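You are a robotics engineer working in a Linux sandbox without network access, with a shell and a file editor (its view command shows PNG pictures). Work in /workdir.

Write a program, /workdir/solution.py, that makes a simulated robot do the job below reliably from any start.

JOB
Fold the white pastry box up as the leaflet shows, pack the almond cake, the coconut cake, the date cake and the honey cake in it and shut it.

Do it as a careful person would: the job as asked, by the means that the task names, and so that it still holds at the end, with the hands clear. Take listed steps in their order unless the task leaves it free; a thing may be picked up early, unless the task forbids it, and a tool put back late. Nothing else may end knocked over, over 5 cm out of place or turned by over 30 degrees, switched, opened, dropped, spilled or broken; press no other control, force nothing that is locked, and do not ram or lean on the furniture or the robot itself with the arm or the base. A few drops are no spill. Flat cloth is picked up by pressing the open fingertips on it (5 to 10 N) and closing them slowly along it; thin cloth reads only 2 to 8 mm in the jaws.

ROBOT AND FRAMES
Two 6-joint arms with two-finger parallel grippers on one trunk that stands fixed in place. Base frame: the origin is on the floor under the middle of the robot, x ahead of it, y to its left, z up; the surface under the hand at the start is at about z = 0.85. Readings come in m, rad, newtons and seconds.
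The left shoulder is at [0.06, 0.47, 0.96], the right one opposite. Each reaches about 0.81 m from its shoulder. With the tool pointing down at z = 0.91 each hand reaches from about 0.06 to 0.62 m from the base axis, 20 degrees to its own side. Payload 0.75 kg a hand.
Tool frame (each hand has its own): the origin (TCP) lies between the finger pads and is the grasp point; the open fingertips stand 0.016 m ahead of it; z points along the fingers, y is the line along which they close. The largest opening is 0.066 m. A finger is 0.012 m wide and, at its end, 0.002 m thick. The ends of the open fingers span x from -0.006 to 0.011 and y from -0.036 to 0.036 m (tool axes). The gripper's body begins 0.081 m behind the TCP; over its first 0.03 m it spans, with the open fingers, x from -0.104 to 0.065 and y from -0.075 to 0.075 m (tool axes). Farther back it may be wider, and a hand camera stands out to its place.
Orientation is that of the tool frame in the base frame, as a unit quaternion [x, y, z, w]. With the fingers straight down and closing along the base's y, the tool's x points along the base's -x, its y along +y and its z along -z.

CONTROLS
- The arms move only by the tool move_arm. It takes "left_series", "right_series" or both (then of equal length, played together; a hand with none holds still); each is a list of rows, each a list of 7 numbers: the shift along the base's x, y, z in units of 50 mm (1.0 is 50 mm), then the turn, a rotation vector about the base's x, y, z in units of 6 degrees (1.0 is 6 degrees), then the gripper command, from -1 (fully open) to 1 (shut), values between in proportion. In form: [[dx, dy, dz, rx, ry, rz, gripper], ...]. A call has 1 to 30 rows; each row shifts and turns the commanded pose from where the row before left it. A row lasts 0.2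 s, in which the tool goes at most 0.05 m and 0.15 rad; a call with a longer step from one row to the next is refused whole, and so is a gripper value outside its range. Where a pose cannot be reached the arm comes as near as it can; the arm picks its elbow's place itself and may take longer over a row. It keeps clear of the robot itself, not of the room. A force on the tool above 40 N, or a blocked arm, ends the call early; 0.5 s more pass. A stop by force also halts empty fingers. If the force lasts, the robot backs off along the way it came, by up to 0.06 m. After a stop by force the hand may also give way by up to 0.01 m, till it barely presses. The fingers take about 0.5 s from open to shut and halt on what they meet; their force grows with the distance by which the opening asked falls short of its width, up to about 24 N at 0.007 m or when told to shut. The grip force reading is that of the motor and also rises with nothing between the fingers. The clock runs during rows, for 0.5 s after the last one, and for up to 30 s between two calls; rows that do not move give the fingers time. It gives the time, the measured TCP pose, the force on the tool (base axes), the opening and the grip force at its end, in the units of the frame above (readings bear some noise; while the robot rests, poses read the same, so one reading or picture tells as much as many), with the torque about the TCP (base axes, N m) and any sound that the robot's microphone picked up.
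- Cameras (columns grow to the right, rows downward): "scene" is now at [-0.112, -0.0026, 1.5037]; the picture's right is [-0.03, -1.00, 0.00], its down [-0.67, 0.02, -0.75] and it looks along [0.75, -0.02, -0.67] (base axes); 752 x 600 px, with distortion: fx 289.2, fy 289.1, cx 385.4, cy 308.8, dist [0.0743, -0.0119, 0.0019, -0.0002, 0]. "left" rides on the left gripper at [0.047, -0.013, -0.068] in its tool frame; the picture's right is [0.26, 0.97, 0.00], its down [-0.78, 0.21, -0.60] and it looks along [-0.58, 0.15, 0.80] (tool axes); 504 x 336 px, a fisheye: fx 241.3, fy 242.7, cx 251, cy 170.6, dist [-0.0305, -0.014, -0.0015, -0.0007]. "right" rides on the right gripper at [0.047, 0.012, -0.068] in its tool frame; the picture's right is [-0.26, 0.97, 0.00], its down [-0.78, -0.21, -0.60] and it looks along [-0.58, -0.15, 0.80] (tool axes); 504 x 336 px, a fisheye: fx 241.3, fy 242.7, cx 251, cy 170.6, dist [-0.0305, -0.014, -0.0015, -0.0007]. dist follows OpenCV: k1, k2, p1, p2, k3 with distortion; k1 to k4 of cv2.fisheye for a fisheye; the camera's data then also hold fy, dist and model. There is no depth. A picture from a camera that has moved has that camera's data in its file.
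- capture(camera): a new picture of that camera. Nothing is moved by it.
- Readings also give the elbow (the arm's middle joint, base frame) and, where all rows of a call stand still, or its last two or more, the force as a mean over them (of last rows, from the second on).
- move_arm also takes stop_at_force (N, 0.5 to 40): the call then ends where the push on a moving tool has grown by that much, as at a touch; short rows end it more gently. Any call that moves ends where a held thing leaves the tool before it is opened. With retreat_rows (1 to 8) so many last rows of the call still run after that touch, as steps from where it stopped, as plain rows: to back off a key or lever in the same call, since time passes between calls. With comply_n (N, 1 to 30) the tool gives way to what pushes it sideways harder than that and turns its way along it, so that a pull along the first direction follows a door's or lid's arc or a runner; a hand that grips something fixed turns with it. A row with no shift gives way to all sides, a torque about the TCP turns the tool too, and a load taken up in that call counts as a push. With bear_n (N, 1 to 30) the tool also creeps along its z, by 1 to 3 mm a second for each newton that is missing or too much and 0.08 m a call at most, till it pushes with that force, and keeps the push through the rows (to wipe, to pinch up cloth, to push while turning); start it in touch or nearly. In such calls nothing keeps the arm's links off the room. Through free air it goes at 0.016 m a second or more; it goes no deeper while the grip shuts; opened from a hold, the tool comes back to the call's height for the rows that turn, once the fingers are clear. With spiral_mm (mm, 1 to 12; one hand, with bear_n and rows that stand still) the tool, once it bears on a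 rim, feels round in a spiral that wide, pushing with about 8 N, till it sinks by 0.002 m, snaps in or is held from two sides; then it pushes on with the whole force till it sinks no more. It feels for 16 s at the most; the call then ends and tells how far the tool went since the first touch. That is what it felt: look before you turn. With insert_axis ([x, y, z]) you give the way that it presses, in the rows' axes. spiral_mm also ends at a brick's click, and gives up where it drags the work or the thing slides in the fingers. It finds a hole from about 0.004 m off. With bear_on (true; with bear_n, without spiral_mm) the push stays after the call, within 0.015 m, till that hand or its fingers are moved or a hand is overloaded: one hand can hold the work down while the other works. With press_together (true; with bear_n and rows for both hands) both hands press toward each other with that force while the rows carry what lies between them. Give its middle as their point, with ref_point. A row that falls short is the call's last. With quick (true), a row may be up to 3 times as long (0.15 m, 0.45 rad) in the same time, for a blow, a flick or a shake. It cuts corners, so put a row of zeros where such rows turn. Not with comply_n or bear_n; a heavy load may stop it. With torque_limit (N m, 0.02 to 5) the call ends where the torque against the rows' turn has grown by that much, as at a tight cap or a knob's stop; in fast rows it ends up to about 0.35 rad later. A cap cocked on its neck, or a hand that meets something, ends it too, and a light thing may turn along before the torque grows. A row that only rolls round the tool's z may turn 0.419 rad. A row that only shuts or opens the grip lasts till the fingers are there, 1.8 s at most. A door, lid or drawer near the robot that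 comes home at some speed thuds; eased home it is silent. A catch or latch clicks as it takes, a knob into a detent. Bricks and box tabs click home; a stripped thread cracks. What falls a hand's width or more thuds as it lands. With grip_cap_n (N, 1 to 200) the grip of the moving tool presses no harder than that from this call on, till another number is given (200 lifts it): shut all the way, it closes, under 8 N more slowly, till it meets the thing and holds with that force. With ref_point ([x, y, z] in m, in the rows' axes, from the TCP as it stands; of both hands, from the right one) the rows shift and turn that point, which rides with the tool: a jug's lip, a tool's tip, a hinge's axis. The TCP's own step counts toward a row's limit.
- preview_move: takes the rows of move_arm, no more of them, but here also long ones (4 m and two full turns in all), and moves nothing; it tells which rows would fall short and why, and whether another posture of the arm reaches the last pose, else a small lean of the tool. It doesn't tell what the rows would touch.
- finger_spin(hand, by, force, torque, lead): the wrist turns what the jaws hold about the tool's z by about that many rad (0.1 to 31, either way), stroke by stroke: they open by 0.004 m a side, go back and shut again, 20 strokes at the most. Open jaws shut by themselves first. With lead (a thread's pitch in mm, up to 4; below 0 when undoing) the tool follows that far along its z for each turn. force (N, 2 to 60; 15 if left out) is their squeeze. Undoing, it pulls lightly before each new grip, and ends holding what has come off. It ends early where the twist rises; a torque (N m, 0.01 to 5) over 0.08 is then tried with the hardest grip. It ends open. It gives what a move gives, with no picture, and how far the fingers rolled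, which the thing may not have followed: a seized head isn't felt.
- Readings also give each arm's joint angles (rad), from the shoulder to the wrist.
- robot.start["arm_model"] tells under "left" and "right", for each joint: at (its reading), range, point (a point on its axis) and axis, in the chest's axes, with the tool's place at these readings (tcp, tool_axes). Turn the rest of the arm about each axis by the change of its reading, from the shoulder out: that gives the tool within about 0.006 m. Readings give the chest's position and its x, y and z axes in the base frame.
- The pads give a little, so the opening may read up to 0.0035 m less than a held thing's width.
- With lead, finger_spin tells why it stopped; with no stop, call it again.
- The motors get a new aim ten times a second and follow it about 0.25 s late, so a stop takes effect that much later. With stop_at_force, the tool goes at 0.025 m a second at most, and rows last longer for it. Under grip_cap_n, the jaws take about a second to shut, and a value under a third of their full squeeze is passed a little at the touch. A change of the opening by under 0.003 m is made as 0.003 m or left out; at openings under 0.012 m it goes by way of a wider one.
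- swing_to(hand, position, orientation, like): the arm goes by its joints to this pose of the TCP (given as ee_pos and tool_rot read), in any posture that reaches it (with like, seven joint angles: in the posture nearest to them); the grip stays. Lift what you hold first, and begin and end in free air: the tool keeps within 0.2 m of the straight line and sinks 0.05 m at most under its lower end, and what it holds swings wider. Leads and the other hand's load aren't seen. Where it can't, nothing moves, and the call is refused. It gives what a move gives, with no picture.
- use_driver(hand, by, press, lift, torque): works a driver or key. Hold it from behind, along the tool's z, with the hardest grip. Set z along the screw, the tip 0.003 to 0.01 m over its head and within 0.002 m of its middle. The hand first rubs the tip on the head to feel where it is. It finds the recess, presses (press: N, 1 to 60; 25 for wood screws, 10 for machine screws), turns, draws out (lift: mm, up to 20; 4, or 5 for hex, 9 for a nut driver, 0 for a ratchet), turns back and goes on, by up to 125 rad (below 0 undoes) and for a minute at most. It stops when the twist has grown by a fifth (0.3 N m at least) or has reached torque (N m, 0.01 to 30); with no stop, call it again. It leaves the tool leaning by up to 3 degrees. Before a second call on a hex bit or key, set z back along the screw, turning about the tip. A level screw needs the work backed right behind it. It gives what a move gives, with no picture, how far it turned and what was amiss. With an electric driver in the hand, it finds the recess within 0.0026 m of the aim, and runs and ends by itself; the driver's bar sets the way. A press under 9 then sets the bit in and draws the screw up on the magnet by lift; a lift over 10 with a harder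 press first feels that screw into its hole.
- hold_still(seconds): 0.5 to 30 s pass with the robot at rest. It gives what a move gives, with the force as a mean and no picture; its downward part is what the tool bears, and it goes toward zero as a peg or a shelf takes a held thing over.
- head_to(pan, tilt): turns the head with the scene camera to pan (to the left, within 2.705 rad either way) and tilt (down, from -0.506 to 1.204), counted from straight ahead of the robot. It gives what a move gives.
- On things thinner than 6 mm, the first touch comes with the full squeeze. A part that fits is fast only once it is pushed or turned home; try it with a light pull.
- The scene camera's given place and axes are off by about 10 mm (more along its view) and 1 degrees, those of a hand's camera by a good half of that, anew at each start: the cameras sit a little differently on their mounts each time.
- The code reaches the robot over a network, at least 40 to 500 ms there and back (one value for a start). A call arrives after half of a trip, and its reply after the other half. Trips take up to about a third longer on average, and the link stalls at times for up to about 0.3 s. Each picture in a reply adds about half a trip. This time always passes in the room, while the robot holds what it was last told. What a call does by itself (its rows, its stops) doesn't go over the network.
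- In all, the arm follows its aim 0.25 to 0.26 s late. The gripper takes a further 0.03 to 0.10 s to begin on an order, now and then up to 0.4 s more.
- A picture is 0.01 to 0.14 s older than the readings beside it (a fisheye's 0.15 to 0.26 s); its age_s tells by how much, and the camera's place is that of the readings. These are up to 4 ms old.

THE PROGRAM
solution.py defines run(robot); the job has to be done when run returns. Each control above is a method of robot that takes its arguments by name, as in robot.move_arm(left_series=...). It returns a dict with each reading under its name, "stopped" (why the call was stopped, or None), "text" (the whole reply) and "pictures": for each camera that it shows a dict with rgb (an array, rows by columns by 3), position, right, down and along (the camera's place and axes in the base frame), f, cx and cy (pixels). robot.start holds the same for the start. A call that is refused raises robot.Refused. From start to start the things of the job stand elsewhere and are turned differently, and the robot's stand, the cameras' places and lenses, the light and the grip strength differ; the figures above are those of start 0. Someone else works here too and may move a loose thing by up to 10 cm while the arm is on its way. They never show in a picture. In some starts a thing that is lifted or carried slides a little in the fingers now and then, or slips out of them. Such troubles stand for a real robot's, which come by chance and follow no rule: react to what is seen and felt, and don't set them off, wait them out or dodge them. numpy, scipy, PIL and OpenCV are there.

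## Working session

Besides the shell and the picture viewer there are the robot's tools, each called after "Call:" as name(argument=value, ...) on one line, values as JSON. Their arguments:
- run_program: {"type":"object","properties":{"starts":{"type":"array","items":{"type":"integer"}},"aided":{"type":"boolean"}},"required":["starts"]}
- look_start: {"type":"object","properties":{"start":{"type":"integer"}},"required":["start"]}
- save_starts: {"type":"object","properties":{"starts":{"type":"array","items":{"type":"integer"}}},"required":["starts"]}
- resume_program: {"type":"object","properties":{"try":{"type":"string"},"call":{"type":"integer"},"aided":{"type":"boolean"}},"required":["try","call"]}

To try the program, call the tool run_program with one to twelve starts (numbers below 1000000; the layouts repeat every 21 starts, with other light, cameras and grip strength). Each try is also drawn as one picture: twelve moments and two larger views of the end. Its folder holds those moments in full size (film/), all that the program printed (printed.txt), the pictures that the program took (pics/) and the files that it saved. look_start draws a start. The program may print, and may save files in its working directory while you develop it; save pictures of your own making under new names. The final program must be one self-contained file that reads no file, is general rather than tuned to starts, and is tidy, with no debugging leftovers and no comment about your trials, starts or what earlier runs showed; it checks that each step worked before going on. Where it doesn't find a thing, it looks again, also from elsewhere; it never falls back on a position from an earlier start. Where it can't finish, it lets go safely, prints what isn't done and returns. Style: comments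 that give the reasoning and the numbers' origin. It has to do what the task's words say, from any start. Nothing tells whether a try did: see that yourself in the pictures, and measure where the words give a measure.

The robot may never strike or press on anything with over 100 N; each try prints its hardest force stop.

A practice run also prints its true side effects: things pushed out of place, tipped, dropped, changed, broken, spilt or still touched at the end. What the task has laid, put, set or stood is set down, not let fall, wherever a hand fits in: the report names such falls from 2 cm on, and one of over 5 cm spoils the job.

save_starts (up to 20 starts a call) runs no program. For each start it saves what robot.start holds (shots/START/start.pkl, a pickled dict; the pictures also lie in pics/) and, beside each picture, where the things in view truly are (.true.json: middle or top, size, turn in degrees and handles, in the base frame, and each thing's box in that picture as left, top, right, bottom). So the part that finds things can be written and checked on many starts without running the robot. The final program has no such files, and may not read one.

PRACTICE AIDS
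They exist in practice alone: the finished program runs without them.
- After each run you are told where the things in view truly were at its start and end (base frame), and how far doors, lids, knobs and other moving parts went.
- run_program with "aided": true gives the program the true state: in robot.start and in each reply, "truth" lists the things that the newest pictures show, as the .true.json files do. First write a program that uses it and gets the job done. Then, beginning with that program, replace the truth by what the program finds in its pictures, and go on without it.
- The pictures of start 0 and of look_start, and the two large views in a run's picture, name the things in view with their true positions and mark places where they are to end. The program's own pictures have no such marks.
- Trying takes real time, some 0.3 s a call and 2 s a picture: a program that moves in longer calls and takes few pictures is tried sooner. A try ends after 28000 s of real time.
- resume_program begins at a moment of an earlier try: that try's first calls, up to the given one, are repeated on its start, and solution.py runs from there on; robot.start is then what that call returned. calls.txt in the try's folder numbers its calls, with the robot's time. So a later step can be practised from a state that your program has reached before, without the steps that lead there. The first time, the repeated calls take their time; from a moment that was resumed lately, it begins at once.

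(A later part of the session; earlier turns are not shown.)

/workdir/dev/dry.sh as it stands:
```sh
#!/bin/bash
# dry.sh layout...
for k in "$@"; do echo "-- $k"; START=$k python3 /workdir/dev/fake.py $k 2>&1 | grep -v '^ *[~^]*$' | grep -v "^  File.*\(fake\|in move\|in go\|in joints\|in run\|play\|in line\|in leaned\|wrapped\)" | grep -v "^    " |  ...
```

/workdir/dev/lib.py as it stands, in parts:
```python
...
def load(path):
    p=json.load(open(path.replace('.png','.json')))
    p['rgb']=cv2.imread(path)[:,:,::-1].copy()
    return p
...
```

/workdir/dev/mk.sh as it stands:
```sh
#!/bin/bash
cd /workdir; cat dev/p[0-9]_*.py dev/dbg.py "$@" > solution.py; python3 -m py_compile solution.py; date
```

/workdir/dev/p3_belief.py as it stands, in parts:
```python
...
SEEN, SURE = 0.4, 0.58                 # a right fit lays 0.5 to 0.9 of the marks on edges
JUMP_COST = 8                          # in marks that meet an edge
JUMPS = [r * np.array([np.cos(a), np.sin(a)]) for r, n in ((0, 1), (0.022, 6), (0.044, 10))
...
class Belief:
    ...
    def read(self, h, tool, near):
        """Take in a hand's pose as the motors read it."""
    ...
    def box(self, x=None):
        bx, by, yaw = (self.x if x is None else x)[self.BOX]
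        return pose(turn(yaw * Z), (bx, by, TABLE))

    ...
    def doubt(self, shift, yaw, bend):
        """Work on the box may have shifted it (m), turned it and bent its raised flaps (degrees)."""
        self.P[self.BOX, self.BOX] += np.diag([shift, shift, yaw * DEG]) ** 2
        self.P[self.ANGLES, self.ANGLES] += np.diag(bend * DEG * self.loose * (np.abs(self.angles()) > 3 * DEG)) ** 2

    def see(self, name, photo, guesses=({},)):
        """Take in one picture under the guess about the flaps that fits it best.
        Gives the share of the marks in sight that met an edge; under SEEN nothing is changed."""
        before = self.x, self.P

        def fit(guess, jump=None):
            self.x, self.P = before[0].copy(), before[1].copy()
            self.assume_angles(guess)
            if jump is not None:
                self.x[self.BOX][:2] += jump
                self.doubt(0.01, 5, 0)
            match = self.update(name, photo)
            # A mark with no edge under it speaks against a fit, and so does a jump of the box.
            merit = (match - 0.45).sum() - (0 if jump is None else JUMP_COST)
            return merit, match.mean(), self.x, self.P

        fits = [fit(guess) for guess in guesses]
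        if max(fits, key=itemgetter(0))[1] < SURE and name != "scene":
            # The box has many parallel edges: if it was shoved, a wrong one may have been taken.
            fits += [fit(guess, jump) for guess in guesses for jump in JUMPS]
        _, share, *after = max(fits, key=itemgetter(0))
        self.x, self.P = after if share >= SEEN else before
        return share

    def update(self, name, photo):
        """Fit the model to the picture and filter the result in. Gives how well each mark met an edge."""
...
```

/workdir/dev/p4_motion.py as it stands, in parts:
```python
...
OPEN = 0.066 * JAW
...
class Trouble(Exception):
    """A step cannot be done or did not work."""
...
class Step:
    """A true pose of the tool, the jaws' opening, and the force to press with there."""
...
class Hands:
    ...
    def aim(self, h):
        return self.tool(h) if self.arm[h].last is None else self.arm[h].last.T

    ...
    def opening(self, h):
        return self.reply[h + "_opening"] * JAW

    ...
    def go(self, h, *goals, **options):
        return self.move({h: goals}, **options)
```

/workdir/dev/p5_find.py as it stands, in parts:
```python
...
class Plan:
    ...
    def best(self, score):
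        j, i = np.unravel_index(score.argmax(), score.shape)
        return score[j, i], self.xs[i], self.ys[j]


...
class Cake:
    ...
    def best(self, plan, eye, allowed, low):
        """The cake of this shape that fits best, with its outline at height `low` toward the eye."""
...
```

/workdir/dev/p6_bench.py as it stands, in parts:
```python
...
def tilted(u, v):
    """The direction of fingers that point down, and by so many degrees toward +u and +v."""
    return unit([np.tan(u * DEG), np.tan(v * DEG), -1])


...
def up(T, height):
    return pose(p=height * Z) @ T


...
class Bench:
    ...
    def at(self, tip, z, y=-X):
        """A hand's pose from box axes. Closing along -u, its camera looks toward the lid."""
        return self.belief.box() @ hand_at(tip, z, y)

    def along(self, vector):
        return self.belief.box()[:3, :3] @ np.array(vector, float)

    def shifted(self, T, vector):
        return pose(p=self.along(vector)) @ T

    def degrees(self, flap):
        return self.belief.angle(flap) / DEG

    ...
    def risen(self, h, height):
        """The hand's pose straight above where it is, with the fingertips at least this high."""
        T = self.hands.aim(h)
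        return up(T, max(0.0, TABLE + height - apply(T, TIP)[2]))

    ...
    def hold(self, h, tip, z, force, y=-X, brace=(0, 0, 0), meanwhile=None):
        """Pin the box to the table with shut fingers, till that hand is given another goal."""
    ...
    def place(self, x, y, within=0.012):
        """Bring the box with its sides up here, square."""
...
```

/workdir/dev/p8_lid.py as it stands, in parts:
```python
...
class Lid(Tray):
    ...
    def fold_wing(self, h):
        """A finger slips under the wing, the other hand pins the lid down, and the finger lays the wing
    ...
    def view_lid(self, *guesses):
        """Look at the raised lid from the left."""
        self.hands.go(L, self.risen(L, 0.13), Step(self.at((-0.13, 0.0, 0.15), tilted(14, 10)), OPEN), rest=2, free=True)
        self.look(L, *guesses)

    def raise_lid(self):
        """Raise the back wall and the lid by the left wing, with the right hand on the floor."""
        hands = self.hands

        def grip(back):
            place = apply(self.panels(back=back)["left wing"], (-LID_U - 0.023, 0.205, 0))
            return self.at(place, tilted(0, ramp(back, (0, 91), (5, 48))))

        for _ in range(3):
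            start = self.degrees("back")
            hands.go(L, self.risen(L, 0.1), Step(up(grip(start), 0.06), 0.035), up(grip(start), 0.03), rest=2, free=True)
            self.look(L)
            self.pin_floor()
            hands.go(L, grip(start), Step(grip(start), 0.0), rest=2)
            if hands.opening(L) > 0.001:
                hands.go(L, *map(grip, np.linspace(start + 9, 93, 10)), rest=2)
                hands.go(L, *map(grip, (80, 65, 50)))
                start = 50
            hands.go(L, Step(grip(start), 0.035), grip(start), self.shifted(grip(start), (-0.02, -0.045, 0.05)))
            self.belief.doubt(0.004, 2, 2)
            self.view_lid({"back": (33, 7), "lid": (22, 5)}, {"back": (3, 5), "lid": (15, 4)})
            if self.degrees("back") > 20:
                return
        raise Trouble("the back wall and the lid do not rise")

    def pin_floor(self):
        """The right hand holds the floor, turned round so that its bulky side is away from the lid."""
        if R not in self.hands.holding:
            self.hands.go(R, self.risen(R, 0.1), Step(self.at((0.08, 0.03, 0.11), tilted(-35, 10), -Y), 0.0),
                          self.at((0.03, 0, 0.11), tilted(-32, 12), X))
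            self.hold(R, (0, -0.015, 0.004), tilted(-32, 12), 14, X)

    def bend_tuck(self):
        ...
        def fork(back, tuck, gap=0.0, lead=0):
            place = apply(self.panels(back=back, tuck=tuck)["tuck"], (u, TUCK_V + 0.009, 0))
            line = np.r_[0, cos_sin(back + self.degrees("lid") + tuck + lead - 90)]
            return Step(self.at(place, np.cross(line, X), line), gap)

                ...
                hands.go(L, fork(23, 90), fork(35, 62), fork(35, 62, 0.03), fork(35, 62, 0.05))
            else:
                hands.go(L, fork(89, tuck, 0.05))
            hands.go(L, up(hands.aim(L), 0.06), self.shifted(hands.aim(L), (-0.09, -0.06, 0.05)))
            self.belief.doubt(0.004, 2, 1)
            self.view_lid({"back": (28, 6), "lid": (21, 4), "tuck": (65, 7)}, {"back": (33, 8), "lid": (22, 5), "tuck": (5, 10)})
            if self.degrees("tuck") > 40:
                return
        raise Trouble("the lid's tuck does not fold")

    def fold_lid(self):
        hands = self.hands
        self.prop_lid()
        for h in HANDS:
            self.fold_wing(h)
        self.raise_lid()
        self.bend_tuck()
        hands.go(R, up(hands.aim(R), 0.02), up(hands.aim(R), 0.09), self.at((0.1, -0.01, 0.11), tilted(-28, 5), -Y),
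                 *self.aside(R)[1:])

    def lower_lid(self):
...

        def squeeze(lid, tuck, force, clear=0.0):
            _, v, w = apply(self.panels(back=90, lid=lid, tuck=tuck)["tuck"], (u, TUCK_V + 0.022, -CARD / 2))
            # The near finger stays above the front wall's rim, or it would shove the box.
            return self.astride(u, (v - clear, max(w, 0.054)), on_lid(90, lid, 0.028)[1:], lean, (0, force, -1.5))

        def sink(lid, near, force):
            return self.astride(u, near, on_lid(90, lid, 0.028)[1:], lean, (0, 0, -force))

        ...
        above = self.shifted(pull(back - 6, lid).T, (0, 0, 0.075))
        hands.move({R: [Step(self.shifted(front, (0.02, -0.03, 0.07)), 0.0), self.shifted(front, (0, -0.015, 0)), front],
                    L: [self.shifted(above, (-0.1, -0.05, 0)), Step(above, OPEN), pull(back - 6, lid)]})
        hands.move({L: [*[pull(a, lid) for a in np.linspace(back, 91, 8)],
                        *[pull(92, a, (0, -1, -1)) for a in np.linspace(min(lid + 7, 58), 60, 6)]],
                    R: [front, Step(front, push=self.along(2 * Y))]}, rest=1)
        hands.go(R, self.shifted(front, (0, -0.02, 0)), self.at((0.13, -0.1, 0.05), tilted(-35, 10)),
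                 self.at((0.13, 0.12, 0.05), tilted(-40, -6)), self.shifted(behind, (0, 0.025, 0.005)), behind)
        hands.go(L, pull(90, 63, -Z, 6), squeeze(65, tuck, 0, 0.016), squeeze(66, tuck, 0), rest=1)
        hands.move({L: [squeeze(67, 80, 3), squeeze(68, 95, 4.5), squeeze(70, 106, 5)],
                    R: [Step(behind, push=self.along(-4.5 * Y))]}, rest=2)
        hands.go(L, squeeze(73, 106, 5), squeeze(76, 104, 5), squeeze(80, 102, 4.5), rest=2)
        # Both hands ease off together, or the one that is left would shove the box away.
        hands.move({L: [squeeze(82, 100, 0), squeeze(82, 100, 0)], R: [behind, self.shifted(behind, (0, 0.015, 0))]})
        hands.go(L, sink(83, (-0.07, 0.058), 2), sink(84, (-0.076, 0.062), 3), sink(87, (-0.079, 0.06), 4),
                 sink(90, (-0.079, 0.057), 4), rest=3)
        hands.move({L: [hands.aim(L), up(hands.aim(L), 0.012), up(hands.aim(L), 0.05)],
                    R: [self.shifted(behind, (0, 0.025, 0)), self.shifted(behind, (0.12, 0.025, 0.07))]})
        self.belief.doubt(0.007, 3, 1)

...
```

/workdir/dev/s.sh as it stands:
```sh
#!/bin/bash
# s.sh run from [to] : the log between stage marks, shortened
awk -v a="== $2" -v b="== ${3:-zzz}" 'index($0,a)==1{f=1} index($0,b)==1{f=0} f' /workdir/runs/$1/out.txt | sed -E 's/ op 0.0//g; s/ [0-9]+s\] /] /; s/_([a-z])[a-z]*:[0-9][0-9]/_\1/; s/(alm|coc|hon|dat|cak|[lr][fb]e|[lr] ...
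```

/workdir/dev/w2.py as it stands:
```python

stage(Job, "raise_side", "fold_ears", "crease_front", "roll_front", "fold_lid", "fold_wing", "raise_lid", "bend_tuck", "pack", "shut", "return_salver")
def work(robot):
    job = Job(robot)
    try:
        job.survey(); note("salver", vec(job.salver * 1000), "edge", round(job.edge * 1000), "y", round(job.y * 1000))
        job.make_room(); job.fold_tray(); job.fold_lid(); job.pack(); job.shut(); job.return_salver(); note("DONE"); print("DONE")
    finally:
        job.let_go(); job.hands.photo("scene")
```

```bash
cd /workdir && python3 - <<'E'
s=open('dev/p8_lid.py').read()
s=s.replace('''        """Look at the raised lid from the left."""
        self.hands.go(L, self.risen(L, 0.13), Step(self.at((-0.13, 0.0, 0.15), tilted(14, 10)), OPEN), rest=2, free=True)''','''        """Look at the tray, the raised lid and its tuck from the upper left."""
        self.hands.go(L, self.risen(L, 0.13), Step(self.at((-0.11, 0.04, 0.21), tilted(30, 20)), OPEN), rest=2, free=True)''')
old=s[s.index("            if hands.opening(L) > 0.001:\n                hands.go(L, *[fork"):s.index('''        raise Trouble("the lid's tuck does not fold")''')]
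new='''            bent = {"tuck": (tuck, 10)}
            if hands.opening(L) > 0.001:
                hands.go(L, *[fork(89 - 76 * t, tuck + (118 - tuck) * t, lead=6 * min(1, 3 * t))
                              for t in np.linspace(0.1, 1, 10)], rest=2)
                # If it stayed in the jaws to the end, it springs back to 65 degrees.
                bent = {"tuck": (65, 4) if hands.opening(L) > 0.001 else (30, 20)}
                hands.go(L, fork(23, 90), fork(35, 62), fork(35, 62, 0.03), fork(35, 62, 0.05))
            else:
                hands.go(L, fork(89, tuck, 0.05))
            hands.go(L, up(hands.aim(L), 0.06), self.shifted(hands.aim(L), (-0.09, -0.06, 0.05)))
            self.belief.doubt(0.004, 2, 1)
            self.view_lid({"back": (29, 6), "lid": (21, 4), **bent})
            if self.degrees("tuck") > 45:
                return
'''
s=s.replace(old,new)
s=s.replace('''            self.fold_wing(h)
        self.raise_lid()''','''            self.fold_wing(h)
        if self.belief.box()[0, 3] < self.edge + 0.048:    # it would tip over the table's edge
            self.place(self.edge + 0.068, self.y)
        self.raise_lid()''')
s=s.replace("self.hold(R, (0, -0.015, 0.004), tilted(-32, 12), 14, X)","self.hold(R, (0, -0.013, 0.004), tilted(-32, 12), 17, X)")
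open('dev/p8_lid.py','w').write(s)
s=open('dev/p3_belief.py').read()
s=s.replace('''            # A mark with no edge under it speaks against a fit, and so does a jump of the box.
            merit = (match - 0.45).sum() - (0 if jump is None else JUMP_COST)
''','''            # A mark with no edge under it speaks against a fit, and so does what is less likely.
            merit = (match - 0.45).sum() - JUMP_COST * (jump is not None) - GUESS_COST * (guess is not guesses[0])
''').replace("JUMP_COST = 8                          #","JUMP_COST, GUESS_COST = 8, 3           #").replace("under the guess about the flaps that fits it best.","under the guess about the flaps that fits it best (the first is likeliest).")
open('dev/p3_belief.py','w').write(s)
E
grep -n "JUMP_COST" dev/p3_belief.py; dev/mk.sh dev/w2.py; dev/dry.sh 17 4 2>&1 | grep -v "fold_ear"; for s in 29 39 41; do echo "-- $s"; dev/s.sh 048_start$s shut | grep -E "see|ajar|STOP|lower_l9[0-9]|slide|salver" | cut -c1-150; done
```

```text
7:JUMP_COST, GUESS_COST = 8, 3           # in marks that meet an edge
145:            merit = (match - 0.45).sum() - JUMP_COST * (jump is not None) - GUESS_COST * (guess is not guesses[0])
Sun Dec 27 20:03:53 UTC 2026
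-- 17
call 158 fold_wing:1569: row 4/4 hands 16 mm L bar R bar
call 174 raise_lid:1599: row 10/10 hands 19 mm L bar R bar
call 181 bend_tuck:1638: row 10/10 hands 19 mm L motor R bar
DONE
end: call 264 time 491
-- 4
call 155 fold_wing:1569: row 4/4 hands 19 mm L bar R bar
call 165 raise_lid:1599: row 10/10 hands 19 mm L bar R bar
call 172 bend_tuck:1638: row 10/10 hands 19 mm L motor R bar
DONE
end: call 255 time 480
-- 29
  (223) see left 0.65 0.1s err -1,-1,1
[227] lower_l91 L -21,-52,93 off -1,-3,-1 F -2,-3,2 op 44.0 | box=316,101,-88 li=66 tu=72
[228] lower_l92 L -24,-42,80 off -4,4,0 F 3,-1,2 op 31.5 R 29,86,18 off -1,-3,-4 F -3,9,-1 | box=320,104,-91 li=69 tu=123
[229] lower_l94 L -24,-43,63 off -4,7,2 F -5,-4,3 op 30.5 | li=78 tu=129  STOP in row 5 (left hand): the held thing left the tool; the commanded p
[230] lower_l94 L -24,-43,63 off -4,7,2 F 0,-1,3 op 30.8 | tu=128
[231] lower_l96 L -21,-42,68 off -1,10,9 F -1,-2,2 op 29.5 R 31,106,30 off 1,2,8 F -1,0,0 | box=320,101,-91 ba=88 tu=137  STOP in row 2 (left hand): t
[232] lower_l96 L -20,-43,68 off 0,8,8 F -2,1,9 op 29.5 R 29,104,29 off -1,0,7 F 8,-7,1 | ba=90 li=77
[233] lower_l97 L -21,-58,52 off -1,1,-1 F -4,-4,0 op 42.0 | box=317,100,-91 li=90 tu=90
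[234] lower_l99 L -19,-56,104 off 1,3,1 F -1,0,-4 op 42.0 R 152,117,92 off 2,3,0 F -5,7,0 | li=86 tu=91
  (236) see left 0.74 0.4s err -2,2,0
  ajar 7.9
  (240) see left 0.73 0.4s err -1,1,1
  ajar 0.0
== return_salver call 240
-- 39
  (241) see left 0.76 0.1s err 0,-4,-1 rbe 90/86
[245] lower_l91 L -22,-53,91 off -2,-3,-3 F 0,-2,3 op 43.7 | box=319,109,-90 li=69 tu=73
[246] lower_l92 L -24,-43,80 off -4,3,-1 F 3,-1,1 op 32.7 R 30,87,19 off 0,-2,-3 F -5,9,-1 | box=323,113,-94 li=72 tu=115
[247] lower_l94 L -24,-45,61 off -4,5,0 F -5,-5,2 op 31.0 | li=82 tu=119
[248] lower_l96 L -20,-49,60 off 0,3,0 F -4,-2,2 op 31.7 R 31,106,26 off 1,2,4 F 8,-7,0 | box=322,110,-93 ba=91 li=83 tu=113
[249] lower_l97 L -21,-57,52 off -1,2,0 F -4,-3,1 op 41.8 | ba=89 li=94 tu=86
[250] lower_l99 L -21,-57,102 off -1,2,-1 F 0,0,-3 op 41.8 R 151,117,90 off 1,3,-2 F -6,7,-0 |
  (252) see left 0.62 0.3s err -1,-2,0
  ajar 0.0
== return_salver call 252
  salver 0.69 cake err -10,-7
[255] slide_s00 R 277,54,3 off 2,-3,-1 F 4,-1,14 |
[256] slide_s01 R 235,59,3 off 5,2,-1 F 8,-3,6 |
[257] slide_s03 R 235,61,42 off 0,1,-2 F -1,0,-3 |
  salver 0.71 cake err -11,-6
-- 41
  (243) see left 0.65 0.1s err 0,-1,0
[247] lower_l91 L -19,-52,97 off 1,-2,2 F -4,-3,2 op 44.7 | box=315,107,-88 ba=90 li=64 tu=70
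[248] lower_l92 L -22,-43,82 off -2,3,1 F 2,-1,1 op 31.3 R 28,83,17 off -2,-6,-5 F -3,9,-1 | box=316,110,-92 li=68 tu=122
[249] lower_l94 L -21,-46,64 off -1,4,2 F -4,-5,3 op 31.8 | ba=91 li=78 tu=126
[250] lower_l96 L -20,-49,61 off 0,3,1 F -3,-1,1 op 33.3 R 31,103,22 off 1,-1,0 F 8,-8,0 | box=316,108,-91 li=80 tu=119
[251] lower_l97 L -21,-57,54 off -1,2,1 F -3,-3,1 op 41.0 | box=316,109,-91 ba=90 li=90 tu=91
[252] lower_l99 L -20,-57,103 off 0,2,1 F 1,0,-4 op 41.0 R 150,115,87 off 0,1,-5 F -6,7,0 | li=89 tu=89
  (254) see left 0.65 0.3s err -2,-2,-1
  ajar 4.2
  (258) see left 0.62 0.4s err -1,-2,-1
  ajar 0.0
== return_salver call 258
  salver 0.67 cake err -5,-3
[261] slide_s00 R 264,57,3 off 1,-6,-1 F 2,-1,12 |
[262] slide_s01 R 130,188,1 off 3,-6,-4 F 10,-9,6 |
[263] slide_s03 R 129,185,39 off -2,-3,-5 F -1,1,-2 |
  salver 0.71 cake err -1,-5
```

```bash
cd /workdir && cat > dev/sum.py <<'E'
import sys,glob,re,os,pickle,collections
import numpy as np
# per run: calls per stage, odd looks, stops, cake placements
for d in sorted(glob.glob(f'/workdir/runs/{sys.argv[1]}')):
    T=open(d+'/out.txt').read().split('\n'); st=[(l.split()[1],int(l.split()[-1])) for l in T if l.startswith('== ')]
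    last=max(int(m[1]) for l in T if (m:=re.match(r'\[(\d+) ',l)))
    sh=lambda n:''.join(w[0] for w in n.split('_'))
    print(d[-7:],f'pre{st[0][1] if st else last}',' '.join(f"{sh(n)}{b-a}" for (n,a),(_,b) in zip(st,st[1:]+[('',last)])),[l for l in T if l.startswith(('DONE','TROUBLE'))])
    odd=[]
    for l in T:
        if m:=re.match(r'\s+\((\d+)\) see (\w+) ([\d.]+) ([\d.]+)s (.*)',l):
            e=re.match(r'err (-?\d+),(-?\d+),(-?\d+)',m[5]); fl=[(a,int(b),int(c)) for a,b,c in re.findall(r'(\w+) (-?\d+)/(-?\d+)',m[5])]
            big=[f for f in fl if abs(f[1]-f[2])>(12 if f[0] not in('to','in') else 25)]
            if float(m[3])<0.52 and m[2]!='scene' or big or e and int(m[1])>5 and (np.hypot(int(e[1]),int(e[2]))>13 or abs(int(e[3]))>4): odd.append(f"({m[1]} {m[2][0]} {m[3]} {e[0] if e else ''} {big or ''})")
        if 'STOP' in l: odd.append(l.split(']')[0][1:].split()[0]+':'+l.split()[2].split(':')[0]+('/force' if 'force' in l else '/left'))
        if 'ajar' in l: odd.append(l.strip())
    print('   ',' '.join(odd))
    if any(n=='shut' for n,_ in st):
        n=dict(st)['shut']; log=pickle.load(open(d+'/log.pkl','rb')); t={}
        for l in log:
            if l[0]<=n+2: t.update({x['name']:x for x in l[3].get('truth',[])})
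        b=t.get('white pastry box')
        if b:
            a=np.radians(b['yaw']); Rm=np.array([[np.cos(a),-np.sin(a)],[np.sin(a),np.cos(a)]])
            print('    cakes',*[f"{k[:3]} {np.round((np.array(v['centre'][:2])-b['centre'][:2])@Rm*1000).astype(int)}{'/t%d'%v['tilt'] if v.get('tilt') else ''}" for k,v in t.items() if k.endswith(' cake')])
E
python3 dev/sum.py '048_*'
```

```text
start28 pre17 rsl14 rsr22 fer12 fel12 cf18 rf27 fl10 fwl12 fwr12 rl10 bt20 ["TROUBLE the lid's tuck does not fold"]
    98:roll_front/left (115 l 0.62 err -2,1,0 [('to', 43, 83), ('in', 64, 96)]) (121 l 0.59 err -2,0,0 [('to', 41, 87)]) (122 r 0.51 err -2,0,0 )
start29 pre12 rsl14 rsr22 fer12 fel12 cf18 rf24 fl10 fwl12 fwr12 rl10 bt9 p54 s19 rs1 ['DONE']
    (107 l 0.65 err 0,-1,0 [('to', 46, 81), ('in', 67, 98)]) 229:lower_lid/left 231:lower_lid/left ajar 7.9 ajar 0.0
    cakes alm [ 19 -24] coc [45 26] dat [-41 -21] hon [-17  28]
start31 pre17 rsl14 rsr22 fer12 fel12 cf18 rf25 fl10 fwl12 fwr12 rl10 bt20 ["TROUBLE the lid's tuck does not fold"]
    98:roll_front/left (113 l 0.67 err -8,4,0 [('to', 44, 81), ('in', 65, 98)])
start35 pre14 rsl14 rsr31 fer12 fel12 cf18 rf24 fl10 fwl12 fwr12 rl10 bt20 ["TROUBLE the lid's tuck does not fold"]
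    (118 l 0.62 err -2,-1,0 [('to', 40, 83), ('in', 59, 96)]) (124 l 0.66 err -1,0,0 [('to', 37, 88), ('in', 62, 91)])
start36 pre17 rsl14 rsr31 fer12 fel12 cf18 rf24 fl10 fwl12 fwr12 rl10 bt20 ["TROUBLE the lid's tuck does not fold"]
    (121 l 0.69 err 0,-1,0 [('to', 44, 82), ('in', 65, 97)])
start38 pre17 rsl14 rsr22 fer12 fel12 cf18 rf24 fl10 fwl12 fwr12 rl10 bt21 ["TROUBLE the lid's tuck does not fold"]
    (112 l 0.70 err 2,-5,-1 [('to', 43, 82), ('in', 67, 97)]) (118 l 0.72 err 0,-6,-2 [('to', 41, 86)]) (163 l 0.68 err -3,1,-1 [('ba', 31, 16)]) (170 l 0.64 err -4,3,-2 [('ba', 29, 12)]) (176 l 0.62 err -6,4,-1 [('ba', 25, 6)]) (183 l 0.62 err -6,4,-1 [('ba', 23, 2)])
start39 pre17 rsl20 rsr22 fer12 fel12 cf18 rf22 fl10 fwl12 fwr12 rl10 bt9 p63 s13 rs8 ['DONE']
    (116 l 0.70 err -3,-6,-1 [('to', 39, 83), ('in', 63, 96)]) ajar 0.0
    cakes alm [-20  29] coc [38 25] dat [-47 -20] hon [ 10 -23]
start41 pre17 rsl14 rsr22 fer12 fel12 cf18 rf24 fl10 fwl12 fwr12 rl10 bt15 p63 s17 rs8 ['DONE']
    (112 l 0.63 err 0,-1,-1 [('to', 40, 81), ('in', 59, 98)]) ajar 4.2 ajar 0.0
    cakes alm [-19  32] coc [-46 -22] dat [ 13 -22] hon [41 26]
```

```bash
cd /workdir && python3 - <<'E'
s=open('dev/p8_lid.py').read()
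s=s.replace("def squeeze(lid, tuck, force, clear=0.0):","def squeeze(lid, tuck, force, down=1.5, clear=0.0):").replace("lean, (0, force, -1.5))","lean, (0, force, -down))").replace("squeeze(65, tuck, 0, 0.016)","squeeze(65, tuck, 0, clear=0.016)")
s=s.replace("squeeze(68, 95, 4.5), squeeze(70, 106, 5)]","squeeze(68, 95, 4), squeeze(70, 104, 4)]").replace("self.along(-4.5 * Y))]}","self.along(-4 * Y))]}")
s=s.replace("squeeze(73, 106, 5), squeeze(76, 104, 5), squeeze(80, 102, 4.5), rest=2)","squeeze(73, 104, 4), squeeze(76, 102, 4, 2), squeeze(80, 98, 3.5, 3), rest=1)")
s=s.replace("[squeeze(82, 100, 0), squeeze(82, 100, 0)]","[squeeze(82, 96, 0, 3), squeeze(83, 96, 0, 3)]").replace("sink(83, (-0.07, 0.058), 2), sink(84, (-0.076, 0.062), 3), sink(87,","sink(84, (-0.07, 0.058), 3), sink(85, (-0.076, 0.062), 3), sink(87,")
open('dev/p8_lid.py','w').write(s)
E
dev/mk.sh dev/w2.py; dev/dry.sh 0 2>&1 | grep -v hands
```

```text
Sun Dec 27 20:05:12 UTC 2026
-- 0
DONE
end: call 235 time 445
```

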